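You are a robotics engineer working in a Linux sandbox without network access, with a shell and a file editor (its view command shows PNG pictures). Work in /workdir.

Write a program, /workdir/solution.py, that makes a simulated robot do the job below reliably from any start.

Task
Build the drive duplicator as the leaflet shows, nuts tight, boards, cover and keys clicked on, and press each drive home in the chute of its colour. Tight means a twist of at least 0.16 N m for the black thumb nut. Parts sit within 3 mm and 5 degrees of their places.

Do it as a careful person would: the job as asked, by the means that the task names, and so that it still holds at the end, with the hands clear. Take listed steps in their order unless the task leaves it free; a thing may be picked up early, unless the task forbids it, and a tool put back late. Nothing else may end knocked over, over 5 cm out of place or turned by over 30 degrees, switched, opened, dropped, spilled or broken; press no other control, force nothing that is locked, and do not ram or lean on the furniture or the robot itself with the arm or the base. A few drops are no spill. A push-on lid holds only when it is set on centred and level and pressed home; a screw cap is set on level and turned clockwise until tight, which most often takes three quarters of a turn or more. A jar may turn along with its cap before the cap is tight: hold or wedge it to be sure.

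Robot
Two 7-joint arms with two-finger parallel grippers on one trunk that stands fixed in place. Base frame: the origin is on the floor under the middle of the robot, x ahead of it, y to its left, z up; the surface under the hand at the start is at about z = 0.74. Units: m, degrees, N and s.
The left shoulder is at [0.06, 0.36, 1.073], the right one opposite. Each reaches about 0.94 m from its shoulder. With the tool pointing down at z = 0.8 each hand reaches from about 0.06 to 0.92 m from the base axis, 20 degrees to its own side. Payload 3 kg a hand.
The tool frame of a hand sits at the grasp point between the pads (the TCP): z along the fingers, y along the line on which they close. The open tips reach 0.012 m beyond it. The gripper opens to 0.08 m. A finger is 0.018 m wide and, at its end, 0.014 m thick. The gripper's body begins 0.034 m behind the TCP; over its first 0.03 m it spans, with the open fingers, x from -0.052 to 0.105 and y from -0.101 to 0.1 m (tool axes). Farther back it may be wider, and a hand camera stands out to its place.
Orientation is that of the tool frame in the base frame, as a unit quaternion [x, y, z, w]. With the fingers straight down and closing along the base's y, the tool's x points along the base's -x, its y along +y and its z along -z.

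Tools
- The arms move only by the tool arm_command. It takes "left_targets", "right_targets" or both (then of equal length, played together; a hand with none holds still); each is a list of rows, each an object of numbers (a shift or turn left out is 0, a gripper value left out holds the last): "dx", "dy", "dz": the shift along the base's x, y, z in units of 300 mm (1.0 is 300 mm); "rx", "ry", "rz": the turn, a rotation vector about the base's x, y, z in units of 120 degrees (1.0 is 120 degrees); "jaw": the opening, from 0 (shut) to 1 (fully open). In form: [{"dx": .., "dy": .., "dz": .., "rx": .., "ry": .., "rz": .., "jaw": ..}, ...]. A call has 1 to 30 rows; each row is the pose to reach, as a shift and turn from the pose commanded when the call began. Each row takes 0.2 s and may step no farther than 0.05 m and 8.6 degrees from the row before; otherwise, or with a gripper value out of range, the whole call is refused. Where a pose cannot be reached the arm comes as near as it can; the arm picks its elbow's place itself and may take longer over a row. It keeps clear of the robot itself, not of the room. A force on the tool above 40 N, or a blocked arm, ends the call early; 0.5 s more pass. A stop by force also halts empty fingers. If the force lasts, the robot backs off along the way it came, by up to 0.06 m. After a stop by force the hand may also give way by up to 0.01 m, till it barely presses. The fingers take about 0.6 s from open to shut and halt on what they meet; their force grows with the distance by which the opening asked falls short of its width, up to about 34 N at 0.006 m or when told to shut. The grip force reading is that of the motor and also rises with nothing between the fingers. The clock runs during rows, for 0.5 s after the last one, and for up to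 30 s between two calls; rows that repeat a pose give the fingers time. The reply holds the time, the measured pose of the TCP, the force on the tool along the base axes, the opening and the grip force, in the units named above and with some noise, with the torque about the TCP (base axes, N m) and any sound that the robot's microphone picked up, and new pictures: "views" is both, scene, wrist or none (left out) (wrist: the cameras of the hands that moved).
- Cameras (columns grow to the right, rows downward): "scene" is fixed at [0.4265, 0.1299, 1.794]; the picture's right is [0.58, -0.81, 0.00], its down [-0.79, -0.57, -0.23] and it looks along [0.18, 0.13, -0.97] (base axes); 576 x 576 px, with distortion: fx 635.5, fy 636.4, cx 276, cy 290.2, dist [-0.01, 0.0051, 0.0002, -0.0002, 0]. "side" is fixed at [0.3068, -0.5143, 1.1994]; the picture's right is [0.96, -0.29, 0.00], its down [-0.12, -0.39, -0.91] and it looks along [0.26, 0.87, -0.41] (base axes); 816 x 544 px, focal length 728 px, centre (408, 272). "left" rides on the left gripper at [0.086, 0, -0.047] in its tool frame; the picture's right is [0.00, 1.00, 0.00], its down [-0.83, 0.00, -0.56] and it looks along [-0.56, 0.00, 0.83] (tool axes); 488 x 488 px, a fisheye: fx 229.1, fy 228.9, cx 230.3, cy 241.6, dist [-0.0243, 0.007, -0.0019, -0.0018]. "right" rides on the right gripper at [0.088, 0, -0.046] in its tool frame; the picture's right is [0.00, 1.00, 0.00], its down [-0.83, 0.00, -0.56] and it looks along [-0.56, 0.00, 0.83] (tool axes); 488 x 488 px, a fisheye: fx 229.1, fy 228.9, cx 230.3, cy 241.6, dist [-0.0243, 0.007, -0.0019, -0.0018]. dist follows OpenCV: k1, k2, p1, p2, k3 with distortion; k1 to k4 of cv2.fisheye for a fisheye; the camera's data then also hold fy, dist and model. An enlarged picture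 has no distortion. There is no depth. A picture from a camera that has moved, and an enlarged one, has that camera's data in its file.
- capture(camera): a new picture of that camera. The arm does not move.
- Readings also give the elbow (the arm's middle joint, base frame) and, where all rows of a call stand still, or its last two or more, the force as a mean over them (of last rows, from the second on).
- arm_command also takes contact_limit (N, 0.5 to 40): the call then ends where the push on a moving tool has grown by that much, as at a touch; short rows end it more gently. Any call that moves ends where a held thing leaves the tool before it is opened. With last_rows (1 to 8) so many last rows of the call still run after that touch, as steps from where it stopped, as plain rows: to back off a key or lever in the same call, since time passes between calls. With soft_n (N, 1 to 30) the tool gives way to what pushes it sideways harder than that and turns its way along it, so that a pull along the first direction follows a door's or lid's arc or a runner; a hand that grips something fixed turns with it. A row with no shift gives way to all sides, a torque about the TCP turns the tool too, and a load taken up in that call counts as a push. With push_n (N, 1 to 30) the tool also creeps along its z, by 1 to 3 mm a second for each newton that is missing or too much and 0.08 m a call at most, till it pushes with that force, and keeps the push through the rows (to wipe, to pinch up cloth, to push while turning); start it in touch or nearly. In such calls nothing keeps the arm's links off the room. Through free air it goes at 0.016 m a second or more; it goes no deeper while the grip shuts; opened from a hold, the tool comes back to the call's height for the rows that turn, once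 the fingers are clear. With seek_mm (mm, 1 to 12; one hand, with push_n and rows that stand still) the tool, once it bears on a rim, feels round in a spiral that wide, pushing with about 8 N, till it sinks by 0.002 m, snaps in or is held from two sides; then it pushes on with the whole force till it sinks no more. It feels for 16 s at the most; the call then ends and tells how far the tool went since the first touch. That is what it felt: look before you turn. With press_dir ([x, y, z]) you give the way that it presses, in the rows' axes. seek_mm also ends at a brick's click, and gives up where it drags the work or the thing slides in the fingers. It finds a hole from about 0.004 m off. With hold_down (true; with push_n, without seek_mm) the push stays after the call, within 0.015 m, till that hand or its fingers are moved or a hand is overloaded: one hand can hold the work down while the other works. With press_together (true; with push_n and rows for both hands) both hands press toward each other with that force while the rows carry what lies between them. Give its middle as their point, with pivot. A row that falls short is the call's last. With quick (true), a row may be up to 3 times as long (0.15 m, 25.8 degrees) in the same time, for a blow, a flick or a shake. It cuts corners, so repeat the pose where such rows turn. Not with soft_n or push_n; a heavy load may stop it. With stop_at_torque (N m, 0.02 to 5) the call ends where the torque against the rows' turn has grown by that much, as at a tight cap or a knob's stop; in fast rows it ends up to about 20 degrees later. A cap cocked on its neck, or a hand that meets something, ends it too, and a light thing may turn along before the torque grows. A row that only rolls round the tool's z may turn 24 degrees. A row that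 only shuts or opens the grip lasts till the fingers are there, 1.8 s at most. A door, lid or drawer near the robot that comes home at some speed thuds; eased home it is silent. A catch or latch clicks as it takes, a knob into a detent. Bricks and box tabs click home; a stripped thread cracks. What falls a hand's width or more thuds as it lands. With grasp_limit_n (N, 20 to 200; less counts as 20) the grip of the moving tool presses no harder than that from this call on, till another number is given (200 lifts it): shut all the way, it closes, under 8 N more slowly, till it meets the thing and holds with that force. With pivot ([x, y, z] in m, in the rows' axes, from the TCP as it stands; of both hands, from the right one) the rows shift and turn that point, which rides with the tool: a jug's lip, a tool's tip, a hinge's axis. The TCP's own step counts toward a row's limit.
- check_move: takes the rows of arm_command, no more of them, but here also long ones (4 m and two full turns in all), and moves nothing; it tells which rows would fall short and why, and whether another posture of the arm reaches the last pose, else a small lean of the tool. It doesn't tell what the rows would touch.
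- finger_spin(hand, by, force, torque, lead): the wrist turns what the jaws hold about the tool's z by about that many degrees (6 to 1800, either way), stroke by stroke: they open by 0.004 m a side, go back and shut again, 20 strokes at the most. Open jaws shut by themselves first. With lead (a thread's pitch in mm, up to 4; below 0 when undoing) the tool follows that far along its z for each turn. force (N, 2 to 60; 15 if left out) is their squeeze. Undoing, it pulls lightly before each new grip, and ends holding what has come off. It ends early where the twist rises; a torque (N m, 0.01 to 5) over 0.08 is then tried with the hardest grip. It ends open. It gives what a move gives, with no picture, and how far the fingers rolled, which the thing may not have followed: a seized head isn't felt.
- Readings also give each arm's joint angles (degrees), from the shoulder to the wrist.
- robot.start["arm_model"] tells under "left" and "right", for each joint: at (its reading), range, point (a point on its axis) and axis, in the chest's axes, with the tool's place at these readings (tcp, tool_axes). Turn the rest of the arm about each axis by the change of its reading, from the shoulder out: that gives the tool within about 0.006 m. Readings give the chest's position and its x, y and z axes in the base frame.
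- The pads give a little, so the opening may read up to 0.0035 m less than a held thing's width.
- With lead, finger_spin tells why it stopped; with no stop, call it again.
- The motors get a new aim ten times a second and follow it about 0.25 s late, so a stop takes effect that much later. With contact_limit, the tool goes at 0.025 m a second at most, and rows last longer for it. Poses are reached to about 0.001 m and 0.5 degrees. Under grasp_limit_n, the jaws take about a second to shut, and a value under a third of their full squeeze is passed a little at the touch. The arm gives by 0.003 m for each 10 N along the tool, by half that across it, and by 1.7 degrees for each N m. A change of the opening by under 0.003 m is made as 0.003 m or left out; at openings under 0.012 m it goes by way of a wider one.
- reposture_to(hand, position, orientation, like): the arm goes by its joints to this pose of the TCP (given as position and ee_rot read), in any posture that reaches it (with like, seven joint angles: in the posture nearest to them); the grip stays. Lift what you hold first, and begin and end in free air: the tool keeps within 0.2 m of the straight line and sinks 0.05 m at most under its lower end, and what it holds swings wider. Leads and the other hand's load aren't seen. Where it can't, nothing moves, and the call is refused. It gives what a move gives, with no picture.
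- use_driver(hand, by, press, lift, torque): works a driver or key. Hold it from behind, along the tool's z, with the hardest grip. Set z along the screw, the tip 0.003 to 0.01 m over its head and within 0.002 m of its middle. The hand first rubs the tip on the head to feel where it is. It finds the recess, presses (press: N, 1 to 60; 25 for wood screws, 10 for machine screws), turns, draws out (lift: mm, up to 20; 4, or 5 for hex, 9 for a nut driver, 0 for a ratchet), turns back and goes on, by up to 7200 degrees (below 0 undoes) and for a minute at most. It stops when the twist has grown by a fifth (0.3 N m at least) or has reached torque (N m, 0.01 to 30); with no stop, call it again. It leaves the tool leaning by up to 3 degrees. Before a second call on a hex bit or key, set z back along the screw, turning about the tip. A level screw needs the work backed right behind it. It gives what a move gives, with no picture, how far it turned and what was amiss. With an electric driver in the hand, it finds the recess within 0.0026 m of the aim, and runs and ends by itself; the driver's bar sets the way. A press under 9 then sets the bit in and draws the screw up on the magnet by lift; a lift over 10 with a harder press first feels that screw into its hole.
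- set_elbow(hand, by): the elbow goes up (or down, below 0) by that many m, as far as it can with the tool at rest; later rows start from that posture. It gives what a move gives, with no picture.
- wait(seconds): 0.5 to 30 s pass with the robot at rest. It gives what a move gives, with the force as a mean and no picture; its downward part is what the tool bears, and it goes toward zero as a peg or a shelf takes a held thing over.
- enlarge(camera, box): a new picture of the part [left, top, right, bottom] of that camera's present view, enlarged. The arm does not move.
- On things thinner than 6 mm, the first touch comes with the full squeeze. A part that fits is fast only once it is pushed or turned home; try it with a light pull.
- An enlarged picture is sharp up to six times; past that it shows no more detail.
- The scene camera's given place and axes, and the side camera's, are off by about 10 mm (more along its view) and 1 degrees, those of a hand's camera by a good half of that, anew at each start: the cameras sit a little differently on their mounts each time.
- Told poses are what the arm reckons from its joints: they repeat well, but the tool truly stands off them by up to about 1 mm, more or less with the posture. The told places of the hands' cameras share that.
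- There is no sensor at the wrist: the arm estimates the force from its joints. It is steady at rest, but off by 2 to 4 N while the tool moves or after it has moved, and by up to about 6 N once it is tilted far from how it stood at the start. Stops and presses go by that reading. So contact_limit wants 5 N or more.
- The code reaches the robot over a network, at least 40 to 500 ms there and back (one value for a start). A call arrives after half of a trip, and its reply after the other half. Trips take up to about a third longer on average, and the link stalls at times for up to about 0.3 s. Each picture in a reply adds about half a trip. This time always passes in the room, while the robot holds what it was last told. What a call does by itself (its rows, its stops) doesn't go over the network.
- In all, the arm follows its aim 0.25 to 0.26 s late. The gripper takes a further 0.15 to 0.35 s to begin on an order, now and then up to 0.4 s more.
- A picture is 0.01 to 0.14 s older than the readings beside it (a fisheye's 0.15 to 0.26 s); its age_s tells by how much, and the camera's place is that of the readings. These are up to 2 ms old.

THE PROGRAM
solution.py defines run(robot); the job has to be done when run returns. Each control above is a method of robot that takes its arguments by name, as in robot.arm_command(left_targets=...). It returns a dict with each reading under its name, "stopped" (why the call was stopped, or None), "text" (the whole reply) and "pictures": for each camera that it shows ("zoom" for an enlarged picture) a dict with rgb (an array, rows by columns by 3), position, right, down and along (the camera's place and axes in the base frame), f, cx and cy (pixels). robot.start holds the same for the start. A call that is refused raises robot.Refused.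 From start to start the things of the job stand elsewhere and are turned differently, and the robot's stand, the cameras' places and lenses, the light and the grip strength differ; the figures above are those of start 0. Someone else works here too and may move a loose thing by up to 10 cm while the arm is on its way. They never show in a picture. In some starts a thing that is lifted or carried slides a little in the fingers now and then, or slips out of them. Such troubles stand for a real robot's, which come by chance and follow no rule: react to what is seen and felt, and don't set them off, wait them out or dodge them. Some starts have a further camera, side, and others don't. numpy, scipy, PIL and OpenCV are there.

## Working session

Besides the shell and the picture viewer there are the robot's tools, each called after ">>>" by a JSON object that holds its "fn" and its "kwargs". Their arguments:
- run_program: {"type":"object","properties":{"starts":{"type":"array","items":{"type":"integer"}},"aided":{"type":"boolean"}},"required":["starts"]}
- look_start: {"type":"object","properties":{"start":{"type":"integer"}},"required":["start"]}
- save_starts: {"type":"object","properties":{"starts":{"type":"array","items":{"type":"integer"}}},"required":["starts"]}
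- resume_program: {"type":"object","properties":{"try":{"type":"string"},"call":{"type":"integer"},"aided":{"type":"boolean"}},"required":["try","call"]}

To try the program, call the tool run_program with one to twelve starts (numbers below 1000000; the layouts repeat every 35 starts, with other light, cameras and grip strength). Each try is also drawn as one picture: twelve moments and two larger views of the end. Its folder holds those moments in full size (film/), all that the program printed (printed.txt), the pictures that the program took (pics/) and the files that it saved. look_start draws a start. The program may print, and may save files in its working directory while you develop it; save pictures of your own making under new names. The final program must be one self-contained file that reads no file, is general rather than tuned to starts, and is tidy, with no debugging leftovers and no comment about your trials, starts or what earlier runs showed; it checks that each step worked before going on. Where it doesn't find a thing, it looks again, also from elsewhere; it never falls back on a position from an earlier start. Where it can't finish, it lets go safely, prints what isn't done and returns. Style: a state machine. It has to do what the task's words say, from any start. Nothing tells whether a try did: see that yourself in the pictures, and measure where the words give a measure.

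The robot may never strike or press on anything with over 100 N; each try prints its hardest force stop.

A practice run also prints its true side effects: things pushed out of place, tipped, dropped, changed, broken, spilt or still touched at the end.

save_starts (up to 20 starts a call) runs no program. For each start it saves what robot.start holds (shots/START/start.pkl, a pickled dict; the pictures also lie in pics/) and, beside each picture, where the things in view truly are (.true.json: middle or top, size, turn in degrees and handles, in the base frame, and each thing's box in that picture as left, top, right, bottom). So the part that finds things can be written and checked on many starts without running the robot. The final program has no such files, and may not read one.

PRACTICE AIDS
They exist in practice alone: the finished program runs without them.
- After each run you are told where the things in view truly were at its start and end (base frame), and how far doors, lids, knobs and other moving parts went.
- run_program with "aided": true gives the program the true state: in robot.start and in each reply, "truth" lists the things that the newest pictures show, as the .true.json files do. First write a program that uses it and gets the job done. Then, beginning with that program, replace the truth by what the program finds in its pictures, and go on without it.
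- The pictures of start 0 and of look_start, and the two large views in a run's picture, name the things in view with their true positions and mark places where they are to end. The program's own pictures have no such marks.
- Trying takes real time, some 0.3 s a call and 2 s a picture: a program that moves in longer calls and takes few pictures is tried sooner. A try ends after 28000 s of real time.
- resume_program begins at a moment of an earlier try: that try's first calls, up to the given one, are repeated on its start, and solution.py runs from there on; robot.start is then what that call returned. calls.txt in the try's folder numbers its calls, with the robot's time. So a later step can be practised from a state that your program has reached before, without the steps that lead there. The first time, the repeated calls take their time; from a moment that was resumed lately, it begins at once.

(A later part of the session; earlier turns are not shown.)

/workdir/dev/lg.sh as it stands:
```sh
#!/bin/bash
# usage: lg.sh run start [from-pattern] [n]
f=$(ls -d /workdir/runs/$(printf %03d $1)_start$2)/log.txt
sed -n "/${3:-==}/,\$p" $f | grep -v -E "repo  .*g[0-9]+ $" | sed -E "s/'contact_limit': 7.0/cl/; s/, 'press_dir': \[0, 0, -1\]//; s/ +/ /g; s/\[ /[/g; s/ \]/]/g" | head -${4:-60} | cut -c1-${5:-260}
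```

>>> {"fn": "run_program", "kwargs": {"starts": [0,2,3,4,5,7,8], "aided": true}}

```text
start 0: the program ran to its end; ended at 2568 s after 1814 calls; force stops 2, the hardest at 44 N; side effects: dup cover is still touched; picture: runs/021_start0/film.png
truly, at the start (base frame, m): duplicator base middle [0.637, 0.275, 0.759], turned -87.0 degrees; orange drive chute middle [0.751, 0.283, 0.766], turned -90.0 degrees; teal drive chute middle [0.825, 0.225, 0.766], turned -85.0 degrees; clamp bar middle [0.414, 0.524, 0.747], turned 52.0 degrees; clamp bar middle [0.467, 0.417, 0.747], turned 78.0 degrees; connector board middle [0.458, 0.033, 0.747], turned 11.0 degrees; target drive middle [0.674, 0.072, 0.817], turned -119.0 degrees; connector board middle [0.565, -0.017, 0.747], turned -179.0 degrees; source drive middle [0.719, 0.047, 0.817], turned -119.0 degrees; black thumb nut middle [0.832, 0.089, 0.746], turned -109.0 degrees; black thumb nut middle [0.453, 0.143, 0.746], turned 93.0 degrees; switch board middle [0.844, 0.598, 0.751], turned 48.0 degrees; display module middle [0.449, 0.277, 0.748], turned 18.0 degrees; switch cover middle [0.596, 0.556, 0.748], turned 84.0 degrees; white key cap middle [0.529, 0.225, 0.746], turned 67.0 degrees; red key cap middle [0.688, 0.42, 0.746], turned -158.0 degrees
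truly, at the end (base frame, m): duplicator base middle [0.641, 0.275, 0.759], turned -87.0 degrees; orange drive chute middle [0.646, 0.276, 0.776], turned -87.0 degrees; teal drive chute middle [0.69, 0.278, 0.776], turned 93.0 degrees; clamp bar middle [0.663, 0.364, 0.758], turned 90.0 degrees; clamp bar middle [0.673, 0.188, 0.758], turned -89.0 degrees; connector board middle [0.689, 0.278, 0.757], turned -87.0 degrees; target drive middle [0.674, 0.072, 0.817], turned -118.0 degrees; connector board middle [0.646, 0.276, 0.757], turned -87.0 degrees; source drive middle [0.379, 0.018, 0.813], turned 175.0 degrees; black thumb nut middle [0.663, 0.365, 0.772], turned 90.0 degrees; black thumb nut middle [0.672, 0.189, 0.772], turned 17.0 degrees; switch board middle [0.569, 0.278, 0.761], turned -117.0 degrees; display module middle [0.617, 0.295, 0.758], turned 91.0 degrees; switch cover middle [0.245, 0.385, 1.206], turned 1.0 degrees; white key cap middle [0.509, 0.233, 0.746], turned 96.0 degrees; red key cap middle [0.688, 0.42, 0.746], turned -158.0 degrees
Stopped: the cover did not click home
Not done: cover, white key, red key, yellow key, teal drive, orange drive

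start 2: the program ran to its end; ended at 1650 s after 1409 calls; force stops 0; side effects: none; picture: runs/021_start2/film.png
truly, at the start (base frame, m): duplicator base middle [0.66, 0.135, 0.759], turned -94.0 degrees; orange drive chute middle [0.809, 0.097, 0.766], turned -83.0 degrees; teal drive chute middle [0.871, 0.102, 0.766], turned -90.0 degrees; clamp bar middle [0.86, 0.41, 0.747], turned -99.0 degrees; clamp bar middle [0.793, 0.249, 0.747], turned 149.0 degrees; connector board middle [0.557, -0.074, 0.747], turned -166.0 degrees; target drive middle [0.816, -0.09, 0.817], turned -83.0 degrees; connector board middle [0.821, -0.216, 0.747], turned -79.0 degrees; source drive middle [0.868, -0.083, 0.817], turned -83.0 degrees; black thumb nut middle [0.641, -0.069, 0.746], turned -179.0 degrees; black thumb nut middle [0.505, 0.1, 0.746], turned 31.0 degrees; switch board middle [0.487, 0.408, 0.751], turned -178.0 degrees; display module middle [0.458, 0.344, 0.748], turned -176.0 degrees; switch cover middle [0.629, 0.355, 0.748], turned -106.0 degrees; white key cap middle [0.77, 0.322, 0.746], turned -93.0 degrees; red key cap middle [0.514, 0.221, 0.746], turned 166.0 degrees
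truly, at the end (base frame, m): duplicator base middle [0.661, 0.135, 0.759], turned -93.0 degrees; orange drive chute middle [0.666, 0.134, 0.776], turned -93.0 degrees; teal drive chute middle [0.71, 0.132, 0.776], turned -94.0 degrees; clamp bar middle [0.692, 0.221, 0.758], turned 86.0 degrees; clamp bar middle [0.683, 0.046, 0.758], turned 86.0 degrees; connector board middle [0.666, 0.135, 0.757], turned -93.0 degrees; target drive middle [0.666, 0.135, 0.832], turned -93.0 degrees; connector board middle [0.71, 0.132, 0.757], turned -93.0 degrees; source drive middle [0.868, -0.083, 0.817], turned -83.0 degrees; black thumb nut middle [0.693, 0.221, 0.772], turned -136.0 degrees; black thumb nut middle [0.683, 0.045, 0.772], turned 99.0 degrees; switch board middle [0.614, 0.137, 0.761], turned -93.0 degrees; display module middle [0.616, 0.171, 0.767], turned -93.0 degrees; switch cover middle [0.614, 0.137, 0.758], turned -93.0 degrees; white key cap middle [0.614, 0.135, 0.773], turned 128.0 degrees; red key cap middle [0.613, 0.112, 0.773], turned -169.0 degrees
Stopped: no way was found to fit the teal drive
Not done: teal drive

start 3: the program ran to its end; ended at 1095 s after 893 calls; force stops 0; side effects: none; picture: runs/021_start3/film.png
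truly, at the start (base frame, m): duplicator base middle [0.628, 0.144, 0.759], turned 98.0 degrees; orange drive chute middle [0.767, 0.166, 0.766], turned -98.0 degrees; teal drive chute middle [0.835, 0.192, 0.766], turned -92.0 degrees; clamp bar middle [0.647, 0.307, 0.747], turned 111.0 degrees; clamp bar middle [0.413, 0.336, 0.747], turned 164.0 degrees; connector board middle [0.49, 0.084, 0.747], turned 89.0 degrees; target drive middle [0.759, -0.029, 0.817], turned -84.0 degrees; connector board middle [0.465, -0.117, 0.747], turned -73.0 degrees; source drive middle [0.811, -0.023, 0.817], turned -84.0 degrees; black thumb nut middle [0.678, -0.032, 0.746], turned 41.0 degrees; black thumb nut middle [0.388, 0.052, 0.746], turned 99.0 degrees; switch board middle [0.576, 0.426, 0.751], turned 11.0 degrees; display module middle [0.655, 0.532, 0.748], turned -170.0 degrees; switch cover middle [0.433, 0.265, 0.748], turned 1.0 degrees; white key cap middle [0.813, 0.332, 0.746], turned -114.0 degrees; red key cap middle [0.735, 0.345, 0.746], turned 131.0 degrees
truly, at the end (base frame, m): 
Stopped: no way was found to fit the display
Not done: display, cover, white key, red key, yellow key, teal drive, orange drive

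start 4: the program ran to its end; ended at 1633 s after 1236 calls; force stops 0; side effects: none; picture: runs/021_start4/film.png
truly, at the start (base frame, m): duplicator base middle [0.608, 0.104, 0.759], turned -19.0 degrees; orange drive chute middle [0.789, 0.086, 0.766], turned -104.0 degrees; teal drive chute middle [0.876, 0.08, 0.766], turned -85.0 degrees; clamp bar middle [0.607, 0.262, 0.747], turned 82.0 degrees; clamp bar middle [0.81, 0.3, 0.747], turned 66.0 degrees; connector board middle [0.683, -0.182, 0.747], turned -170.0 degrees; target drive middle [0.804, -0.098, 0.817], turned -90.0 degrees; connector board middle [0.46, -0.189, 0.747], turned 175.0 degrees; source drive middle [0.856, -0.098, 0.817], turned -90.0 degrees; black thumb nut middle [0.413, 0.022, 0.746], turned -73.0 degrees; black thumb nut middle [0.608, -0.078, 0.746], turned 95.0 degrees; switch board middle [0.459, 0.357, 0.751], turned -47.0 degrees; display module middle [0.682, 0.316, 0.748], turned 142.0 degrees; switch cover middle [0.636, 0.414, 0.748], turned -138.0 degrees; white key cap middle [0.853, 0.461, 0.746], turned 129.0 degrees; red key cap middle [0.583, 0.326, 0.746], turned -135.0 degrees
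truly, at the end (base frame, m): duplicator base middle [0.607, 0.105, 0.759], turned -18.0 degrees; orange drive chute middle [0.608, 0.11, 0.776], turned -18.0 degrees; teal drive chute middle [0.622, 0.152, 0.776], turned 162.0 degrees; clamp bar middle [0.699, 0.103, 0.758], turned 159.0 degrees; clamp bar middle [0.532, 0.159, 0.758], turned 158.0 degrees; connector board middle [0.622, 0.152, 0.757], turned -18.0 degrees; target drive middle [0.608, 0.11, 0.832], turned -18.0 degrees; connector board middle [0.608, 0.11, 0.757], turned -18.0 degrees; source drive middle [0.856, -0.098, 0.817], turned -90.0 degrees; black thumb nut middle [0.699, 0.103, 0.772], turned -59.0 degrees; black thumb nut middle [0.532, 0.158, 0.772], turned -27.0 degrees; switch board middle [0.592, 0.06, 0.761], turned -18.0 degrees; display module middle [0.56, 0.071, 0.767], turned 162.0 degrees; switch cover middle [0.592, 0.06, 0.758], turned -18.0 degrees; white key cap middle [0.594, 0.06, 0.773], turned 53.0 degrees; red key cap middle [0.617, 0.052, 0.773], turned 75.0 degrees
Stopped: no way was found to fit the teal drive
Not done: teal drive

start 5: the program ran to its end; ended at 2027 s after 1221 calls; force stops 0; side effects: none; picture: runs/021_start5/film.png
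truly, at the start (base frame, m): duplicator base middle [0.641, 0.149, 0.759], turned -90.0 degrees; orange drive chute middle [0.762, 0.149, 0.766], turned -94.0 degrees; teal drive chute middle [0.823, 0.152, 0.766], turned -90.0 degrees; clamp bar middle [0.585, 0.337, 0.747], turned 101.0 degrees; clamp bar middle [0.846, 0.517, 0.747], turned 85.0 degrees; connector board middle [0.402, 0.13, 0.747], turned -132.0 degrees; target drive middle [0.706, -0.034, 0.817], turned -89.0 degrees; connector board middle [0.539, -0.049, 0.747], turned 62.0 degrees; source drive middle [0.758, -0.033, 0.817], turned -89.0 degrees; black thumb nut middle [0.574, -0.128, 0.746], turned 127.0 degrees; black thumb nut middle [0.453, -0.03, 0.746], turned -180.0 degrees; switch board middle [0.582, 0.442, 0.751], turned 90.0 degrees; display module middle [0.414, 0.444, 0.748], turned -133.0 degrees; switch cover middle [0.434, 0.289, 0.748], turned -142.0 degrees; white key cap middle [0.737, 0.421, 0.746], turned -175.0 degrees; red key cap middle [0.523, 0.447, 0.746], turned 87.0 degrees
truly, at the end (base frame, m): duplicator base middle [0.641, 0.15, 0.759], turned -90.0 degrees; orange drive chute middle [0.646, 0.15, 0.776], turned -90.0 degrees; teal drive chute middle [0.69, 0.149, 0.776], turned -90.0 degrees; clamp bar middle [0.669, 0.237, 0.758], turned 87.0 degrees; clamp bar middle [0.668, 0.061, 0.758], turned 87.0 degrees; connector board middle [0.646, 0.15, 0.757], turned -90.0 degrees; target drive middle [0.646, 0.15, 0.832], turned -91.0 degrees; connector board middle [0.69, 0.149, 0.757], turned -90.0 degrees; source drive middle [0.748, -0.058, 0.817], turned -81.0 degrees; black thumb nut middle [0.668, 0.237, 0.772], turned 76.0 degrees; black thumb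 nut middle [0.667, 0.061, 0.772], turned 135.0 degrees; switch board middle [0.594, 0.15, 0.761], turned -90.0 degrees; display module middle [0.594, 0.184, 0.767], turned 90.0 degrees; switch cover middle [0.594, 0.15, 0.758], turned -90.0 degrees; white key cap middle [0.594, 0.148, 0.773], turned 139.0 degrees; red key cap middle [0.594, 0.124, 0.773], turned -19.0 degrees
Stopped: no way was found to fit the teal drive
Not done: teal drive

start 7: the program ran to its end; ended at 2099 s after 1285 calls; force stops 0; side effects: none; picture: runs/021_start7/film.png
truly, at the start (base frame, m): duplicator base middle [0.674, 0.193, 0.759], turned -85.0 degrees; orange drive chute middle [0.798, 0.163, 0.766], turned -85.0 degrees; teal drive chute middle [0.867, 0.147, 0.766], turned -87.0 degrees; clamp bar middle [0.498, 0.19, 0.747], turned -101.0 degrees; clamp bar middle [0.86, 0.356, 0.747], turned 21.0 degrees; connector board middle [0.649, -0.054, 0.747], turned 50.0 degrees; target drive middle [0.772, -0.059, 0.817], turned -76.0 degrees; connector board middle [0.534, 0.016, 0.747], turned 57.0 degrees; source drive middle [0.822, -0.047, 0.817], turned -76.0 degrees; black thumb nut middle [0.782, -0.197, 0.746], turned 63.0 degrees; black thumb nut middle [0.524, 0.131, 0.746], turned 0.0 degrees; switch board middle [0.907, 0.479, 0.751], turned -116.0 degrees; display module middle [0.8, 0.439, 0.748], turned 16.0 degrees; switch cover middle [0.619, 0.41, 0.748], turned 51.0 degrees; white key cap middle [0.712, 0.38, 0.746], turned 131.0 degrees; red key cap middle [0.785, 0.337, 0.746], turned -177.0 degrees
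truly, at the end (base frame, m): duplicator base middle [0.674, 0.194, 0.759], turned -86.0 degrees; orange drive chute middle [0.679, 0.195, 0.776], turned -86.0 degrees; teal drive chute middle [0.723, 0.198, 0.776], turned -86.0 degrees; clamp bar middle [0.708, 0.108, 0.758], turned -87.0 degrees; clamp bar middle [0.695, 0.284, 0.758], turned -88.0 degrees; connector board middle [0.679, 0.194, 0.757], turned -86.0 degrees; target drive middle [0.679, 0.194, 0.832], turned -86.0 degrees; connector board middle [0.723, 0.198, 0.757], turned -86.0 degrees; source drive middle [0.822, -0.047, 0.817], turned -76.0 degrees; black thumb nut middle [0.694, 0.284, 0.772], turned 138.0 degrees; black thumb nut middle [0.708, 0.108, 0.772], turned -162.0 degrees; switch board middle [0.627, 0.19, 0.761], turned -85.0 degrees; display module middle [0.624, 0.224, 0.767], turned 94.0 degrees; switch cover middle [0.627, 0.19, 0.758], turned -85.0 degrees; white key cap middle [0.627, 0.188, 0.773], turned 173.0 degrees; red key cap middle [0.629, 0.164, 0.773], turned -69.0 degrees
Stopped: no way was found to fit the teal drive
Not done: teal drive

start 8: the program ran to its end; ended at 1421 s after 1023 calls; force stops 0; side effects: none; picture: runs/021_start8/film.png
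truly, at the start (base frame, m): duplicator base middle [0.653, 0.116, 0.759], turned -99.0 degrees; orange drive chute middle [0.784, 0.086, 0.766], turned -93.0 degrees; teal drive chute middle [0.859, 0.11, 0.766], turned -81.0 degrees; clamp bar middle [0.839, 0.278, 0.747], turned -81.0 degrees; clamp bar middle [0.827, 0.441, 0.747], turned 133.0 degrees; connector board middle [0.497, -0.116, 0.747], turned -178.0 degrees; target drive middle [0.817, -0.12, 0.817], turned -75.0 degrees; connector board middle [0.67, -0.134, 0.747], turned -125.0 degrees; source drive middle [0.867, -0.107, 0.817], turned -75.0 degrees; black thumb nut middle [0.632, -0.049, 0.746], turned 25.0 degrees; black thumb nut middle [0.711, -0.052, 0.746], turned -20.0 degrees; switch board middle [0.544, 0.427, 0.751], turned -91.0 degrees; display module middle [0.67, 0.264, 0.748], turned 25.0 degrees; switch cover middle [0.718, 0.327, 0.748], turned -170.0 degrees; white key cap middle [0.511, 0.09, 0.746], turned -167.0 degrees; red key cap middle [0.588, 0.26, 0.746], turned -53.0 degrees
truly, at the end (base frame, m): duplicator base middle [0.652, 0.117, 0.759], turned -100.0 degrees; orange drive chute middle [0.657, 0.116, 0.776], turned -100.0 degrees; teal drive chute middle [0.701, 0.109, 0.776], turned -99.0 degrees; clamp bar middle [0.664, 0.026, 0.758], turned -106.0 degrees; clamp bar middle [0.693, 0.199, 0.758], turned 79.0 degrees; connector board middle [0.657, 0.116, 0.757], turned -100.0 degrees; target drive middle [0.817, -0.12, 0.817], turned -75.0 degrees; connector board middle [0.701, 0.109, 0.757], turned -100.0 degrees; source drive middle [0.867, -0.107, 0.817], turned -75.0 degrees; black thumb nut middle [0.694, 0.199, 0.772], turned -85.0 degrees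; black thumb nut middle [0.664, 0.026, 0.772], turned -131.0 degrees; switch board middle [0.544, 0.427, 0.751], turned -91.0 degrees; display module middle [0.67, 0.264, 0.748], turned 25.0 degrees; switch cover middle [0.718, 0.327, 0.748], turned -170.0 degrees; white key cap middle [0.511, 0.09, 0.746], turned -167.0 degrees; red key cap middle [0.588, 0.26, 0.746], turned -53.0 degrees
Stopped: the right thumb nut did not come tight
Not done: right thumb nut, switch board, display, cover, white key, red key, yellow key, teal drive, orange drive
```

```bash
cd /workdir
cat > dev/sm.sh <<'E'
#!/bin/bash
# usage: sm.sh run start : one line per move and trouble
f=/workdir/runs/$(printf %03d $1)_start$2/log.txt
grep -E "^==|TROUBLE|STOP: [^t]|REFUSED" $f | sed -E "s/ +/ /g; s/\[ /[/g; s/ \]/]/g; s/ z \[[^]]*\]//; s/ call .* pic/ p/" | cut -c1-${3:-150}
E
chmod +x dev/sm.sh; for s in 0 3 8; do echo "--- $s"; dev/sm.sh 21 $s; done
```

```text
--- 0
== connector board -> rear connector board left cost 1.25 w 26.00 at [0. 0. 14.] askew 0 p 0 t 1
 #29 36.9 l arm_ {'contact_limit': 7.0} [685.4 276.4 764.9] F [-0.4 1.6 0.5] w25.3 g33 STOP: stopped in row 3 (left hand): the force on the tool chang
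== connector board -> spot left cost 16.62 w 26.00 at [25. 0. 16.] askew 0 p 16 t 53
 #60 77.7 l arm_ {'contact_limit': 7.0} [525.3 62.4 755.4] F [-1.3 0.8 0.9] w25.5 g34 STOP: stopped in row 5 (left hand): the force on the tool change
== connector board -> front connector board left cost 1.52 w 26.00 at [0. 0. 14.] askew 0 p 19 t 79
== orange chute -> orange chute left cost 0.29 w 35.00 at [0. 0. 48.] askew 0 p 30 t 114
== teal chute -> teal chute left cost 1.70 w 4.00 at [2. 16. 51.] askew 0 p 46 t 146
 #151 186.6 l arm_ {'contact_limit': 7.0} [700.4 275.4 816.5] F [0.1 2.1 -1.3] w2.9 g34 STOP: stopped in row 6 (left hand): the force on the tool chan
== clamp bar -> right clamp bar left cost 2.32 w 64.00 at [0. 0. 19.] askew 0 p 64 t 200
 #188 234.2 l arm_ {'contact_limit': 7.0} [667.6 189. 769.2] F [0.1 -0.3 1.] w63.6 g34 STOP: stopped in row 9 (left hand): the force on the tool chang
== clamp bar -> left clamp bar left cost 2.40 w 64.00 at [-2. 0. 20.] askew 0 p 75 t 238
== thumb nut -> right thumb nut left cost 0.40 w 23.50 at [0. 0. 14.] askew 0 p 85 t 277
 #247 307.8 l arm_ {'contact_limit': 7.0} [666.6 188.2 786.2] F [0.8 -0.4 1.7] w22.5 g34 STOP: stopped in row 4 (left hand): the force on the tool cha
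== teal drive -> spot left cost 0.47 w 26.00 at [0. 0. 138.] askew 0 p 96 t 564
!! TROUBLE in set_down : the teal drive has slipped out of the fingers
 #365 569.2 l arm_ [387.4 19.9 905.1] F [0.3 2. -0.5] w0.0 g27 STOP: stopped in row 1 (left hand): the held thing left the tool; the commanded pose is
== teal drive -> spot left cost 0.98 w 26.00 at [0. 0. 138.] askew 0 p 117 t 607
!! TROUBLE in sight : the teal drive is not where it was
== thumb nut -> spot left cost 24.57 w 23.50 at [0. 0. 14.] askew 8 p 198 t 706
 #535 762.1 l arm_ {'contact_limit': 7.0} [493.2 118.2 757.1] F [0.4 1.1 1.9] w23.0 g34 STOP: stopped in row 5 (left hand): the force on the tool chan
== thumb nut -> left thumb nut left cost 0.31 w 23.50 at [0. 0. 14.] askew 0 p 201 t 739
 #554 786.5 l arm_ {'contact_limit': 7.0} [656.4 365.3 792.9] F [-0.9 2.4 0.5] w23.1 g34 STOP: stopped in row 4 (left hand): the force on the tool cha
 #562 794.7 l arm_ {'contact_limit': 7.0} [656. 363.9 785.8] F [0.3 2.6 1.7] w23.1 g34 STOP: stopped in row 4 (left hand): the force on the tool chang
== switch board -> spot left cost 16.73 w 32.00 at [20. 0. 16.] askew 0 p 210 t 1148
 #740 1150.1 l arm_ {'contact_limit': 7.0} [423.7 154.5 755.8] F [0.2 1.1 1.7] w31.4 g34 STOP: stopped in row 5 (left hand): the force on the tool cha
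== switch board -> switch board right cost 4.00 w 52.60 at [26. -2. 28.] askew 0 p 213 t 1173
== display -> display left cost 1.30 w 18.00 at [0. 0. 20.] askew 0 p 225 t 1220
 #799 1236.2 l arm_ {'contact_limit': 7.0} [585.7 307.5 782.3] F [-0.6 0.4 1.1] w17.1 g34 STOP: stopped in row 3 (left hand): the force on the tool ch
 #809 1245.6 l arm_ {'contact_limit': 7.0} [585.2 306.6 778.] F [2.8 -1.4 -6.9] w17.1 g34 heard: snap STOP: stopped in row 3 (left hand): the force on
== cover -> cover left cost 8.30 w 39.00 at [-68. 0. 16.] askew 0 p 241 t 1272
 #829 1272.9 l repo [586.7 415.2 830.3] F [0.7 1.8 0.9] w0.0 g26 stopped (left hand): the held thing left the tool; the commanded pose is now the meas
!! TROUBLE in carry : the left arm stopped on its way: stopped (left hand): the held thing left the tool; the commanded pose is now the measured one
== cover -> cover left cost 7.73 w 39.00 at [-68. 0. 16.] askew 0 p 262 t 1305
 #876 1322.1 l arm_ {'contact_limit': 7.0} [585.2 342.5 774.1] F [-1. 0.9 1.6] w38.6 g34 STOP: stopped in row 8 (left hand): the force on the tool cha
 #895 1339.1 l arm_ {'contact_limit': 7.0} [585.9 343.1 774.6] F [-0.2 -0.1 1.3] w38.6 g34 STOP: stopped in row 8 (left hand): the force on the tool c
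 #932 1391.5 l arm_ {'contact_limit': 7.0} [585.4 347.7 785.8] F [-1.2 0.4 0.2] w38.6 g34 STOP: stopped in row 3 (left hand): the force on the tool ch
!! TROUBLE in insert : the cover did not go into its place
 #1049 1523.8 l arm_ {'contact_limit': 7.0} [506.3 139.1 758.6] F [0.9 1.2 3.] w38.6 g34 STOP: stopped in row 5 (left hand): the force on the tool cha
== cover -> cover left cost 9.76 w 39.00 at [-68. 0. 16.] askew 0 p 387 t 1644
 #1069 1554.2 l arm_ {'contact_limit': 7.0} [586.1 342.8 797.8] F [0. 0.4 0.] w38.6 g34 STOP: stopped in row 3 (left hand): the force on the tool chan
 #1077 1563.4 l arm_ {'contact_limit': 7.0} [586.2 343. 797.5] F [-1.7 1.8 2.5] w38.6 g34 STOP: stopped in row 3 (left hand): the force on the tool ch
 #1079 1571.5 l arm_ {'push_n': 10, 'press_dir': [0, 0, -1], 'seek_mm': 4} [582.3 343.4 774.4] F [-1.5 1.6 2.4] w38.6 g34 the left tool went since the
 #1092 1584.5 l arm_ {'contact_limit': 7.0} [585.3 342. 775.9] F [-1.9 -0.3 0.8] w38.6 g34 STOP: stopped in row 8 (left hand): the force on the tool c
!! TROUBLE in insert : the cover did not go into its place
 #1129 1639.2 l arm_ {'contact_limit': 7.0} [512. 138.5 756.9] F [0.5 0.2 1.9] w38.6 g33 STOP: stopped in row 5 (left hand): the force on the tool cha
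== cover -> cover left cost 10.78 w 39.00 at [-68. 0. 16.] askew 0 p 421 t 1825
 #1150 1686.0 l arm_ {'contact_limit': 7.0} [584.5 344.8 776.1] F [-0.9 1. 1.] w38.6 g35 STOP: stopped in row 8 (left hand): the force on the tool cha
 #1169 1704.6 l arm_ {'contact_limit': 7.0} [585.1 343.9 776.8] F [-1.7 0.6 0.3] w38.6 g34 STOP: stopped in row 8 (left hand): the force on the tool c
 #1190 1739.2 l arm_ {'contact_limit': 7.0} [585.1 344.4 793.5] F [-1.2 1.3 0.1] w38.6 g34 STOP: stopped in row 3 (left hand): the force on the tool c
!! TROUBLE in insert : the cover did not go into its place
 #1305 1869.7 l arm_ {'contact_limit': 7.0} [512.7 139.9 759.7] F [-1.6 0.7 2.3] w38.6 g34 STOP: stopped in row 5 (left hand): the force on the tool c
== cover -> cover left cost 12.82 w 39.00 at [-68. 0. 16.] askew 0 p 534 t 2153
 #1330 1904.1 l arm_ {'contact_limit': 7.0} [585. 341. 775.9] F [-1. 1.2 -1.4] w38.6 g34 STOP: stopped in row 8 (left hand): the force on the tool cha
 #1343 1917.1 l arm_ {'contact_limit': 7.0} [585. 342.1 776.1] F [-2. 2. -0.5] w38.6 g34 STOP: stopped in row 8 (left hand): the force on the tool cha
 #1358 1949.4 l arm_ {'contact_limit': 7.0} [586.2 342.7 793.2] F [-0.4 0.4 0.7] w38.6 g34 STOP: stopped in row 3 (left hand): the force on the tool c
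 #1360 1961.4 l arm_ {'push_n': 10, 'press_dir': [0, 0, -1], 'seek_mm': 4} [589.6 343.9 786.] F [-1.3 0.8 2.9] w38.6 g34 the left tool went since the 
!! TROUBLE in insert : the cover did not go into its place
 #1395 1997.4 l arm_ {'contact_limit': 7.0} [512. 138.7 756.7] F [-0.2 0.1 1.2] w38.6 g34 STOP: stopped in row 5 (left hand): the force on the tool ch
== cover -> cover left cost 13.81 w 39.00 at [-68. 0. 16.] askew 0 p 574 t 2331
 #1440 2050.7 l arm_ {'contact_limit': 7.0} [585.3 343.9 783.2] F [-1.5 0.8 0.2] w38.5 g34 STOP: stopped in row 5 (left hand): the force on the tool c
 #1451 2063.2 l arm_ {'contact_limit': 7.0} [585.7 343.9 783.4] F [-1.4 2.4 1.1] w38.5 g34 STOP: stopped in row 5 (left hand): the force on the tool c
 #1453 2080.6 l arm_ {'push_n': 10, 'press_dir': [0, 0, -1], 'seek_mm': 4} [580.7 348.5 774.1] F [-0.6 -0.3 0.4] w38.5 g34 the left tool went since th
 #1472 2099.6 l arm_ {'contact_limit': 7.0} [584.3 345.6 778.2] F [-1.2 2.2 0.2] w38.5 g35 STOP: stopped in row 8 (left hand): the force on the tool c
!! TROUBLE in insert : the cover did not go into its place
== cover -> cover left cost 15.80 w 39.00 at [-68. 0. 16.] askew 0 p 699 t 2647
 #1617 2265.3 l arm_ {'contact_limit': 7.0} [585.4 341.4 777.7] F [-0.3 -0.1 0.7] w38.6 g34 STOP: stopped in row 7 (left hand): the force on the tool 
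 #1625 2274.2 l arm_ {'contact_limit': 7.0} [585.9 341.6 777.2] F [-1.8 1.3 0.4] w38.6 g34 STOP: stopped in row 7 (left hand): the force on the tool c
 #1640 2308.8 l arm_ {'contact_limit': 7.0} [584.7 344.9 774.9] F [-0.8 1.7 -0.1] w38.6 g34 STOP: stopped in row 8 (left hand): the force on the tool 
!! TROUBLE in insert : the cover did not go into its place
== cover -> cover left cost 16.80 w 39.00 at [-68. 0. 16.] askew 0 p 739 t 2859
 #1698 2392.3 l arm_ {'contact_limit': 7.0} [584.2 343. 776.9] F [-1.7 1.9 1.1] w38.5 g34 STOP: stopped in row 7 (left hand): the force on the tool ch
 #1725 2420.2 l arm_ {'contact_limit': 7.0} [585.2 344.9 776.9] F [-1.6 1.3 1.] w38.5 g34 STOP: stopped in row 8 (left hand): the force on the tool ch
 #1754 2467.5 l arm_ {'contact_limit': 7.0} [583.7 343.6 777.2] F [-0.5 2.3 0.9] w38.4 g34 STOP: stopped in row 8 (left hand): the force on the tool c
 #1764 2498.8 l arm_ {'contact_limit': 7.0} [589.2 274.3 799.9] F [-2. 1.5 2.3] w11.8 g0 STOP: stopped in row 1 (left hand): the force on the tool cha
 #1770 2508.2 l arm_ [585.7 276.3 794.1] F [-6.2 0.4 5.6] w12.6 g4 STOP: stopped in row 2 (left hand): the force on the tool passed its limit at 44 N 
 #1773 2511.6 l arm_ {'contact_limit': 7.0} [586.9 275.5 793.3] F [-9.7 2.3 5.8] w13.0 g4 STOP: stopped in row 1 (left hand): the force on the tool ch
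 #1779 2521.2 l arm_ [580.6 274.4 785.4] F [-5.9 0.3 6.8] w12.7 g3 STOP: stopped in row 3 (left hand): the force on the tool passed its limit at 40 N 
!! TROUBLE in press : the cover did not click home
--- 3
== connector board -> rear connector board right cost 1.24 w 26.00 at [0. 0. 14.] askew 0 p 0 t 1
 #19 20.9 r arm_ {'contact_limit': 7.0} [580. 138.1 768.9] F [-0.4 1.8 -1.6] w25.4 g35 STOP: stopped in row 3 (right hand): the force on the tool chan
 #29 27.0 r arm_ {'contact_limit': 7.0} [580. 137.3 768.2] F [0.9 2. -0.3] w25.4 g34 STOP: stopped in row 3 (right hand): the force on the tool change
 #31 35.4 r arm_ {'push_n': 10, 'press_dir': [0, 0, -1], 'seek_mm': 4} [579.4 135.7 765.1] F [-1.5 1.2 1.4] w25.4 g34 the right tool went since the fi
 #41 42.2 r arm_ {'contact_limit': 7.0} [579.4 135.9 765.4] F [-0.1 1.7 -1.5] w25.4 g34 STOP: stopped in row 3 (right hand): the force on the tool cha
== connector board -> front connector board left cost 2.13 w 26.00 at [2. 0. 15.] askew 0 p 21 t 66
 #79 85.8 l arm_ {'contact_limit': 7.0} [622.7 145.8 765.7] F [-1.8 1.1 2.3] w25.4 g34 STOP: stopped in row 3 (left hand): the force on the tool chang
== orange chute -> orange chute left cost 0.29 w 35.00 at [0. 0. 48.] askew 0 p 32 t 103
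== teal chute -> teal chute left cost 2.45 w 4.00 at [-53. 0. 48.] askew 0 p 46 t 130
== clamp bar -> left clamp bar left cost 2.01 w 64.00 at [0. 0. 19.] askew 0 p 56 t 160
 #167 173.1 l arm_ {'contact_limit': 7.0} [613.3 52.6 769.2] F [1.2 -0.3 0.6] w63.5 g34 STOP: stopped in row 9 (left hand): the force on the tool chan
== clamp bar -> spot right cost 10.78 w 20.00 at [-0. -2. 20.] askew 0 p 67 t 198
 #195 208.4 r arm_ {'contact_limit': 7.0} [467.5 117.7 760.5] F [-0.2 0.6 -1.2] w19.1 g34 STOP: stopped in row 5 (right hand): the force on the tool c
== clamp bar -> right clamp bar left cost 2.09 w 64.00 at [0. 0. 19.] askew 0 p 69 t 219
 #223 240.1 l arm_ {'contact_limit': 7.0} [588.7 225.1 797.9] F [0.6 2.6 0.] w63.5 g34 STOP: stopped in row 4 (left hand): the force on the tool chang
 #231 245.8 l arm_ {'contact_limit': 7.0} [587.9 224.9 797.6] F [-0.6 0. 0.1] w63.5 g34 STOP: stopped in row 3 (left hand): the force on the tool chan
 #233 252.3 l arm_ {'push_n': 10, 'press_dir': [0, 0, -1], 'seek_mm': 4} [588.5 228. 774.4] F [-0.2 1.1 0.1] w63.5 g34 the left tool went since the fi
 #246 260.8 l arm_ {'contact_limit': 7.0} [588.9 224.8 797.6] F [0.4 0.8 -2.1] w63.5 g33 STOP: stopped in row 3 (left hand): the force on the tool cha
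 #248 267.2 l arm_ {'push_n': 10, 'press_dir': [0, 0, -1], 'seek_mm': 4} [587.8 227.9 774.3] F [-0.8 2.1 1.] w63.5 g34 the left tool went since the fi
!! TROUBLE in insert : the right clamp bar did not go into its place
 #283 289.2 l arm_ {'contact_limit': 7.0} [469. 119.4 758.5] F [-1.3 -0.5 -0.1] w63.5 g34 STOP: stopped in row 5 (left hand): the force on the tool ch
== clamp bar -> right clamp bar left cost 2.34 w 64.00 at [2. 0. 20.] askew 0 p 106 t 326
 #304 311.4 l arm_ {'contact_limit': 7.0} [588.3 228.5 771.3] F [-1. 0.5 -0.9] w63.5 g34 STOP: stopped in row 9 (left hand): the force on the tool cha
== thumb nut -> left thumb nut right cost 0.29 w 23.50 at [0. 0. 14.] askew 0 p 117 t 353
 #334 344.8 r arm_ {'contact_limit': 7.0} [613.1 51.6 787.2] F [-0.5 1.9 -1.1] w22.9 g34 STOP: stopped in row 4 (right hand): the force on the tool ch
== thumb nut -> right thumb nut right cost 0.67 w 23.50 at [0. 0. 14.] askew 0 p 123 t 627
 #462 588.9 r arm_ {'contact_limit': 7.0} [588.8 226.3 786.6] F [-3.5 -1.1 0.9] w22.7 g34 STOP: stopped in row 4 (right hand): the force on the tool c
== switch board -> switch board left cost 3.97 w 52.60 at [26. -2. 28.] askew 0 p 134 t 912
 #591 843.5 l arm_ {'contact_limit': 7.0} [672.1 175.3 779.8] F [0.3 -0.9 -1.7] w51.7 g33 STOP: stopped in row 3 (left hand): the force on the tool ch
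== display -> spot left cost 10.12 w 41.70 at [-0. -2. 21.] askew 0 p 146 t 953
== display -> display left cost 1.88 w 18.00 at [4. 0. 21.] askew 0 p 148 t 974
!! TROUBLE in sight : the display is not where it was
== display -> display right cost 1.20 w 18.00 at [-2. 0. 21.] askew 0 p 169 t 996
 #700 950.0 r arm_ {'contact_limit': 7.0} [687. 108.6 788.1] F [-1.2 0. 0.2] w10.1 g34 STOP: stopped in row 3 (right hand): the force on the tool chan
!! TROUBLE in align : the display has slipped out of the fingers
!! TROUBLE in choose : no way was found to fit the display
!! TROUBLE in choose : no way was found to fit the display
!! TROUBLE in choose : no way was found to fit the display
!! TROUBLE in choose : no way was found to fit the display
!! TROUBLE in choose : no way was found to fit the display
!! TROUBLE in choose : no way was found to fit the display
--- 8
== connector board -> front connector board left cost 1.17 w 26.00 at [2. 0. 15.] askew 0 p 112 t 219
 #190 206.7 l repo [550.6 -59.4 801.5] F [2.4 1.7 -2.8] w0.0 g24 stopped (left hand): the held thing left the tool; the commanded pose is now the meas
!! TROUBLE in carry : the left arm stopped on its way: stopped (left hand): the held thing left the tool; the commanded pose is now the measured one
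== connector board -> front connector board left cost 1.17 w 26.00 at [2. 0. 15.] askew 0 p 133 t 266
 #248 265.7 l arm_ {'contact_limit': 7.0} [656.8 111.1 770.2] F [-0.7 0.1 0.1] w25.1 g31 STOP: stopped in row 3 (left hand): the force on the tool cha
== connector board -> rear connector board left cost 1.79 w 26.00 at [0. 0. 14.] askew 0 p 147 t 306
 #268 290.6 l arm_ [669.1 -134.3 808.1] F [-0.3 -1.3 -0.6] w0.0 g24 STOP: stopped in row 2 (left hand): the held thing left the tool; the commanded po
!! TROUBLE in pick : the connector board did not come up
== connector board -> rear connector board left cost 2.30 w 26.00 at [0. 0. 14.] askew 0 p 168 t 339
 #329 358.2 l arm_ {'contact_limit': 7.0} [700.4 107.2 767.9] F [-0.7 0.1 0.9] w25.3 g31 STOP: stopped in row 3 (left hand): the force on the tool cha
== orange chute -> orange chute left cost 0.35 w 35.00 at [0. 0. 48.] askew 0 p 182 t 381
 #361 397.2 l arm_ {'contact_limit': 7.0} [658.2 115.5 806.8] F [0.7 -0.3 0.6] w34.5 g31 STOP: stopped in row 6 (left hand): the force on the tool cha
== teal chute -> teal chute left cost 2.28 w 4.00 at [4. 16. 52.] askew 0 p 200 t 419
!! TROUBLE in sight : the teal chute is not where it was
== teal chute -> teal chute left cost 1.32 w 4.00 at [-2. 16. 51.] askew 0 p 222 t 447
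== clamp bar -> left clamp bar left cost 2.42 w 64.00 at [0. 0. 19.] askew 0 p 233 t 473
 #456 496.4 l arm_ {'contact_limit': 7.0} [693.8 197.5 769.9] F [-0.5 0.2 -0.5] w63.6 g31 STOP: stopped in row 9 (left hand): the force on the tool ch
== clamp bar -> spot left cost 10.60 w 20.00 at [0. 2. 20.] askew 0 p 239 t 501
 #478 528.4 l arm_ {'contact_limit': 7.0} [491. 179.2 760.3] F [-0.3 -1.3 0.2] w19.1 g31 STOP: stopped in row 5 (left hand): the force on the tool cha
== clamp bar -> right clamp bar right cost 2.02 w 64.00 at [0. 0. 19.] askew 0 p 241 t 520
 #506 564.5 r arm_ {'contact_limit': 7.0} [665.3 27.1 798.] F [0.2 -1.1 0.8] w63.6 g31 STOP: stopped in row 3 (right hand): the force on the tool chan
 #514 571.7 r arm_ {'contact_limit': 7.0} [665.8 27. 797.9] F [0.2 -1.2 1.] w63.6 g32 STOP: stopped in row 4 (right hand): the force on the tool chang
 #516 577.8 r arm_ {'push_n': 10, 'press_dir': [0, 0, -1], 'seek_mm': 4} [665.7 24.4 770.] F [-0.3 -1.4 1.1] w63.6 g31 the right tool went since the f
 #529 588.5 r arm_ {'contact_limit': 7.0} [665.8 26.7 797.9] F [0.1 -0.6 0.7] w63.6 g31 STOP: stopped in row 3 (right hand): the force on the tool cha
 #531 594.9 r arm_ {'push_n': 10, 'press_dir': [0, 0, -1], 'seek_mm': 4} [665.2 25.4 769.8] F [-1.5 -1. 0.7] w63.6 g31 the right tool went since the f
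!! TROUBLE in insert : the right clamp bar did not go into its place
 #566 626.2 r arm_ {'contact_limit': 7.0} [509.5 182.3 758.9] F [-1.5 -0.7 0.1] w63.6 g31 STOP: stopped in row 5 (right hand): the force on the tool c
== clamp bar -> right clamp bar left cost 2.07 w 64.00 at [0. 0. 19.] askew 0 p 278 t 644
== thumb nut -> left thumb nut left cost 0.28 w 23.50 at [0. 0. 14.] askew 0 p 294 t 689
 #624 697.5 l arm_ {'contact_limit': 7.0} [692.9 199.4 787.3] F [-0.8 0.4 -1.] w22.7 g31 STOP: stopped in row 4 (left hand): the force on the tool cha
== thumb nut -> right thumb nut left cost 0.36 w 23.50 at [0. 0. 14.] askew 0 p 300 t 960
 #753 950.8 l arm_ {'contact_limit': 7.0} [664.6 25.6 786.9] F [-0.1 -0.8 0.7] w23.1 g31 STOP: stopped in row 4 (left hand): the force on the tool cha
!! TROUBLE in tighten : the right thumb nut did not come tight
```

```bash
cd /workdir; cat > dev/sm.sh <<'E'
#!/bin/bash
# usage: sm.sh run start : one line per move and trouble
f=/workdir/runs/$(printf %03d $1)_start$2/log.txt
grep -E "^==|TROUBLE|passed its limit|blocked|REFUSED" $f | sed -E "s/ +/ /g; s/\[ /[/g; s/ \]/]/g; s/ z \[[^]]*\]//; s/ call .* pic/ p/; s/ t [0-9]+$//; s/ askew 0//; s/ -> /:/; s/ (board|bar)//g; s/thumb //g" | cut -c1-${3:-110}
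E
sed -i 's/| head -\${4:-60}/| sed -E "s, STOP: stopped in row [0-9]+ .[a-z]+ hand.: the force on the tool chan.*, CONTACT,; s,true-est,te,g" | head -${4:-60}/' dev/lg.sh
grep spin runs/021_start8/log.txt | awk 'NR>=30 && NR<=42 || NR>=75 && NR<=92 || NR%20==0' | sed -E "s/ +/ /g" | cut -c1-100; for s in 2 4 5 7; do echo $s; grep spin runs/021_start$s/log.txt | awk '$2>2130' | head -7| sed -E "s/ +/ /g" | cut -c1-100; done
```

```text
 spin 1266 66 held 0.02 tw 0.070 lag -0.00
 spin 1926 66 held 0.13 tw -0.040 lag -0.11
 spin 1992 66 held 0.02 tw 0.020 lag -0.15
 spin 2058 66 held 0.04 tw -0.010 lag 0.00 [-99.0] [(81.0, 0.751), (41.0, 0.766)]
 spin 2080 22 held -0.02 tw -0.070 lag 0.00 [-99.0] [(81.0, 0.751), (18.0, 0.766)]
 spin 2102 22 held -0.04 tw -0.040 lag 0.00 [-99.0] [(81.0, 0.751), (-3.0, 0.766)]
 spin 2124 22 held 0.03 tw 0.000 lag -0.00 [-99.0] [(81.0, 0.751), (-25.0, 0.766)]
 spin 2146 22 held 0.05 tw 0.110 lag 0.15 [-99.0] [(81.0, 0.751), (-47.0, 0.766)]
 spin 2158 12 held 0.32 tw 0.170 lag 0.10 [-99.0] [(81.0, 0.751), (-58.0, 0.766)]
 spin 2170 12 held 0.18 tw 0.120 lag 0.00 [-99.0] [(81.0, 0.751), (-58.0, 0.766)]
 spin 2182 12 held 0.13 tw 0.070 lag 0.00 [-99.0] [(80.0, 0.751), (-58.0, 0.766)]
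 spin 2204 22 held 0.22 tw 0.160 lag 0.51 [-99.0] [(80.0, 0.751), (-79.0, 0.766)]
 spin 2216 12 held 0.30 tw 0.230 lag 0.62 [-99.0] [(80.0, 0.751), (-84.0, 0.766)]
 spin 2228 12 held 0.28 tw 0.280 lag 0.62 [-99.0] [(79.0, 0.751), (-85.0, 0.766)]
 spin 1068 66 held 0.06 tw -0.040 lag -0.15
 spin 2058 66 held 0.06 tw -0.010 lag 0.15 [-99.0] [(-100.0, 0.751), (-8.0, 0.766)]
 spin 2080 22 held 0.03 tw 0.040 lag 0.00 [-99.0] [(-100.0, 0.751), (-29.0, 0.766)]
 spin 2102 22 held 0.14 tw 0.170 lag 0.00 [-99.0] [(-100.0, 0.751), (-51.0, 0.766)]
 spin 2114 12 held -0.08 tw -0.070 lag 0.00 [-99.0] [(-100.0, 0.751), (-61.0, 0.766)]
 spin 2136 22 held 0.15 tw 0.080 lag 0.00 [-99.0] [(-100.0, 0.751), (-83.0, 0.766)]
 spin 2158 22 held 0.33 tw 0.210 lag 0.10 [-99.0] [(-100.0, 0.751), (-104.0, 0.766)]
 spin 2170 12 held 0.31 tw 0.240 lag 0.62 [-99.0] [(-101.0, 0.751), (-114.0, 0.766)]
 spin 2182 12 held 0.16 tw 0.110 lag 0.47 [-99.0] [(-101.0, 0.751), (-116.0, 0.766)]
 spin 2194 12 held 0.08 tw 0.170 lag 0.10 [-100.0] [(-101.0, 0.751), (-116.0, 0.766)]
 spin 2206 12 held 0.25 tw 0.240 lag 0.15 [-100.0] [(-101.0, 0.751), (-116.0, 0.766)]
 spin 2218 12 held 0.19 tw 0.070 lag -0.00 [-99.0] [(-101.0, 0.751), (-116.0, 0.766)]
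 spin 2240 22 held 0.06 tw 0.060 lag 0.00 [-99.0] [(-101.0, 0.751), (-117.0, 0.766)]
 spin 2262 22 held 0.26 tw 0.130 lag 0.00 [-99.0] [(-102.0, 0.751), (-117.0, 0.766)]
 spin 2274 12 held 0.23 tw 0.160 lag 0.47 [-99.0] [(-102.0, 0.751), (-117.0, 0.766)]
 spin 2286 12 held 0.24 tw 0.140 lag 0.51 [-100.0] [(-102.0, 0.751), (-117.0, 0.766)]
 spin 2298 12 held 0.31 tw 0.180 lag 0.00 [-100.0] [(-102.0, 0.751), (-117.0, 0.766)]
 spin 2310 12 held 0.28 tw 0.270 lag -0.00 [-100.0] [(-102.0, 0.751), (-117.0, 0.766)]
 spin 2322 12 held 0.11 tw 0.000 lag 0.51 [-100.0] [(-102.0, 0.751), (-117.0, 0.766)]
 spin 2438 22 held 0.15 tw -0.030 lag 0.00 [-99.0] [(-103.0, 0.751), (-118.0, 0.766)]
 spin 2848 22 held 0.07 tw 0.080 lag 0.00 [-99.0] [(-105.0, 0.751), (-129.0, 0.766)]
2
 spin 2134 22 held 0.23 tw 0.240 lag 0.00 [-93.0] [(87.0, 0.751), (100.0, 0.766)]
 spin 2146 12 held 0.15 tw 0.120 lag 0.51 [-93.0] [(87.0, 0.751), (100.0, 0.766)]
 spin 2158 12 held 0.21 tw 0.200 lag 0.51 [-93.0] [(87.0, 0.751), (99.0, 0.766)]
 spin 2170 12 held 0.27 tw 0.270 lag 0.56 [-93.0] [(87.0, 0.751), (99.0, 0.766)]
 spin 2136 12 held 0.31 tw 0.410 lag 0.57 [-93.0] [(87.0, 0.751), (-131.0, 0.766)]
 spin 2148 12 held 0.46 tw 0.400 lag 0.51 [-93.0] [(87.0, 0.751), (-136.0, 0.766)]
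4
 spin 2146 22 held -0.09 tw -0.120 lag -0.00 [-18.0] [(161.0, 0.751), (-9.0, 0.766)]
 spin 2168 22 held 0.11 tw 0.060 lag 0.51 [-18.0] [(161.0, 0.751), (-31.0, 0.766)]
 spin 2190 22 held 0.23 tw 0.240 lag 0.62 [-18.0] [(161.0, 0.751), (-36.0, 0.766)]
 spin 2202 12 held 0.18 tw 0.160 lag 0.51 [-18.0] [(161.0, 0.751), (-36.0, 0.766)]
 spin 2214 12 held 0.25 tw 0.120 lag 0.62 [-18.0] [(161.0, 0.751), (-36.0, 0.766)]
 spin 2226 12 held 0.37 tw 0.140 lag 0.51 [-18.0] [(160.0, 0.751), (-37.0, 0.766)]
 spin 2238 12 held 0.02 tw 0.060 lag 0.26 [-18.0] [(160.0, 0.751), (-37.0, 0.766)]
5
 spin 2144 22 held 0.07 tw 0.170 lag 0.10 [-90.0] [(89.0, 0.751), (-169.0, 0.766)]
 spin 2156 12 held 0.04 tw 0.100 lag 0.00 [-90.0] [(89.0, 0.751), (179.0, 0.766)]
 spin 2168 12 held 0.02 tw 0.130 lag 0.61 [-90.0] [(89.0, 0.751), (167.0, 0.766)]
 spin 2180 12 held -0.04 tw 0.070 lag 0.51 [-90.0] [(89.0, 0.751), (162.0, 0.766)]
 spin 2202 22 held 0.17 tw 0.380 lag 0.61 [-90.0] [(88.0, 0.751), (144.0, 0.766)]
 spin 2214 12 held 0.46 tw 0.420 lag 0.67 [-90.0] [(88.0, 0.751), (136.0, 0.766)]
 spin 2226 12 held 0.40 tw 0.450 lag 0.67 [-90.0] [(88.0, 0.751), (135.0, 0.766)]
7
 spin 2136 22 held -0.11 tw -0.010 lag 0.00 [-86.0] [(-85.0, 0.751), (-109.0, 0.766)]
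 spin 2158 22 held 0.26 tw 0.090 lag -0.00 [-85.0] [(-86.0, 0.751), (-131.0, 0.766)]
 spin 2180 22 held 0.11 tw 0.070 lag 0.57 [-85.0] [(-86.0, 0.751), (-146.0, 0.766)]
 spin 2202 22 held 0.24 tw 0.130 lag 0.10 [-85.0] [(-86.0, 0.751), (-160.0, 0.766)]
 spin 2214 12 held 0.17 tw 0.220 lag 0.57 [-85.0] [(-86.0, 0.751), (-161.0, 0.766)]
 spin 2226 12 held 0.23 tw 0.200 lag 0.57 [-86.0] [(-87.0, 0.751), (-162.0, 0.766)]
 spin 2238 12 held 0.28 tw 0.210 lag 0.25 [-86.0] [(-87.0, 0.751), (-162.0, 0.766)]
```

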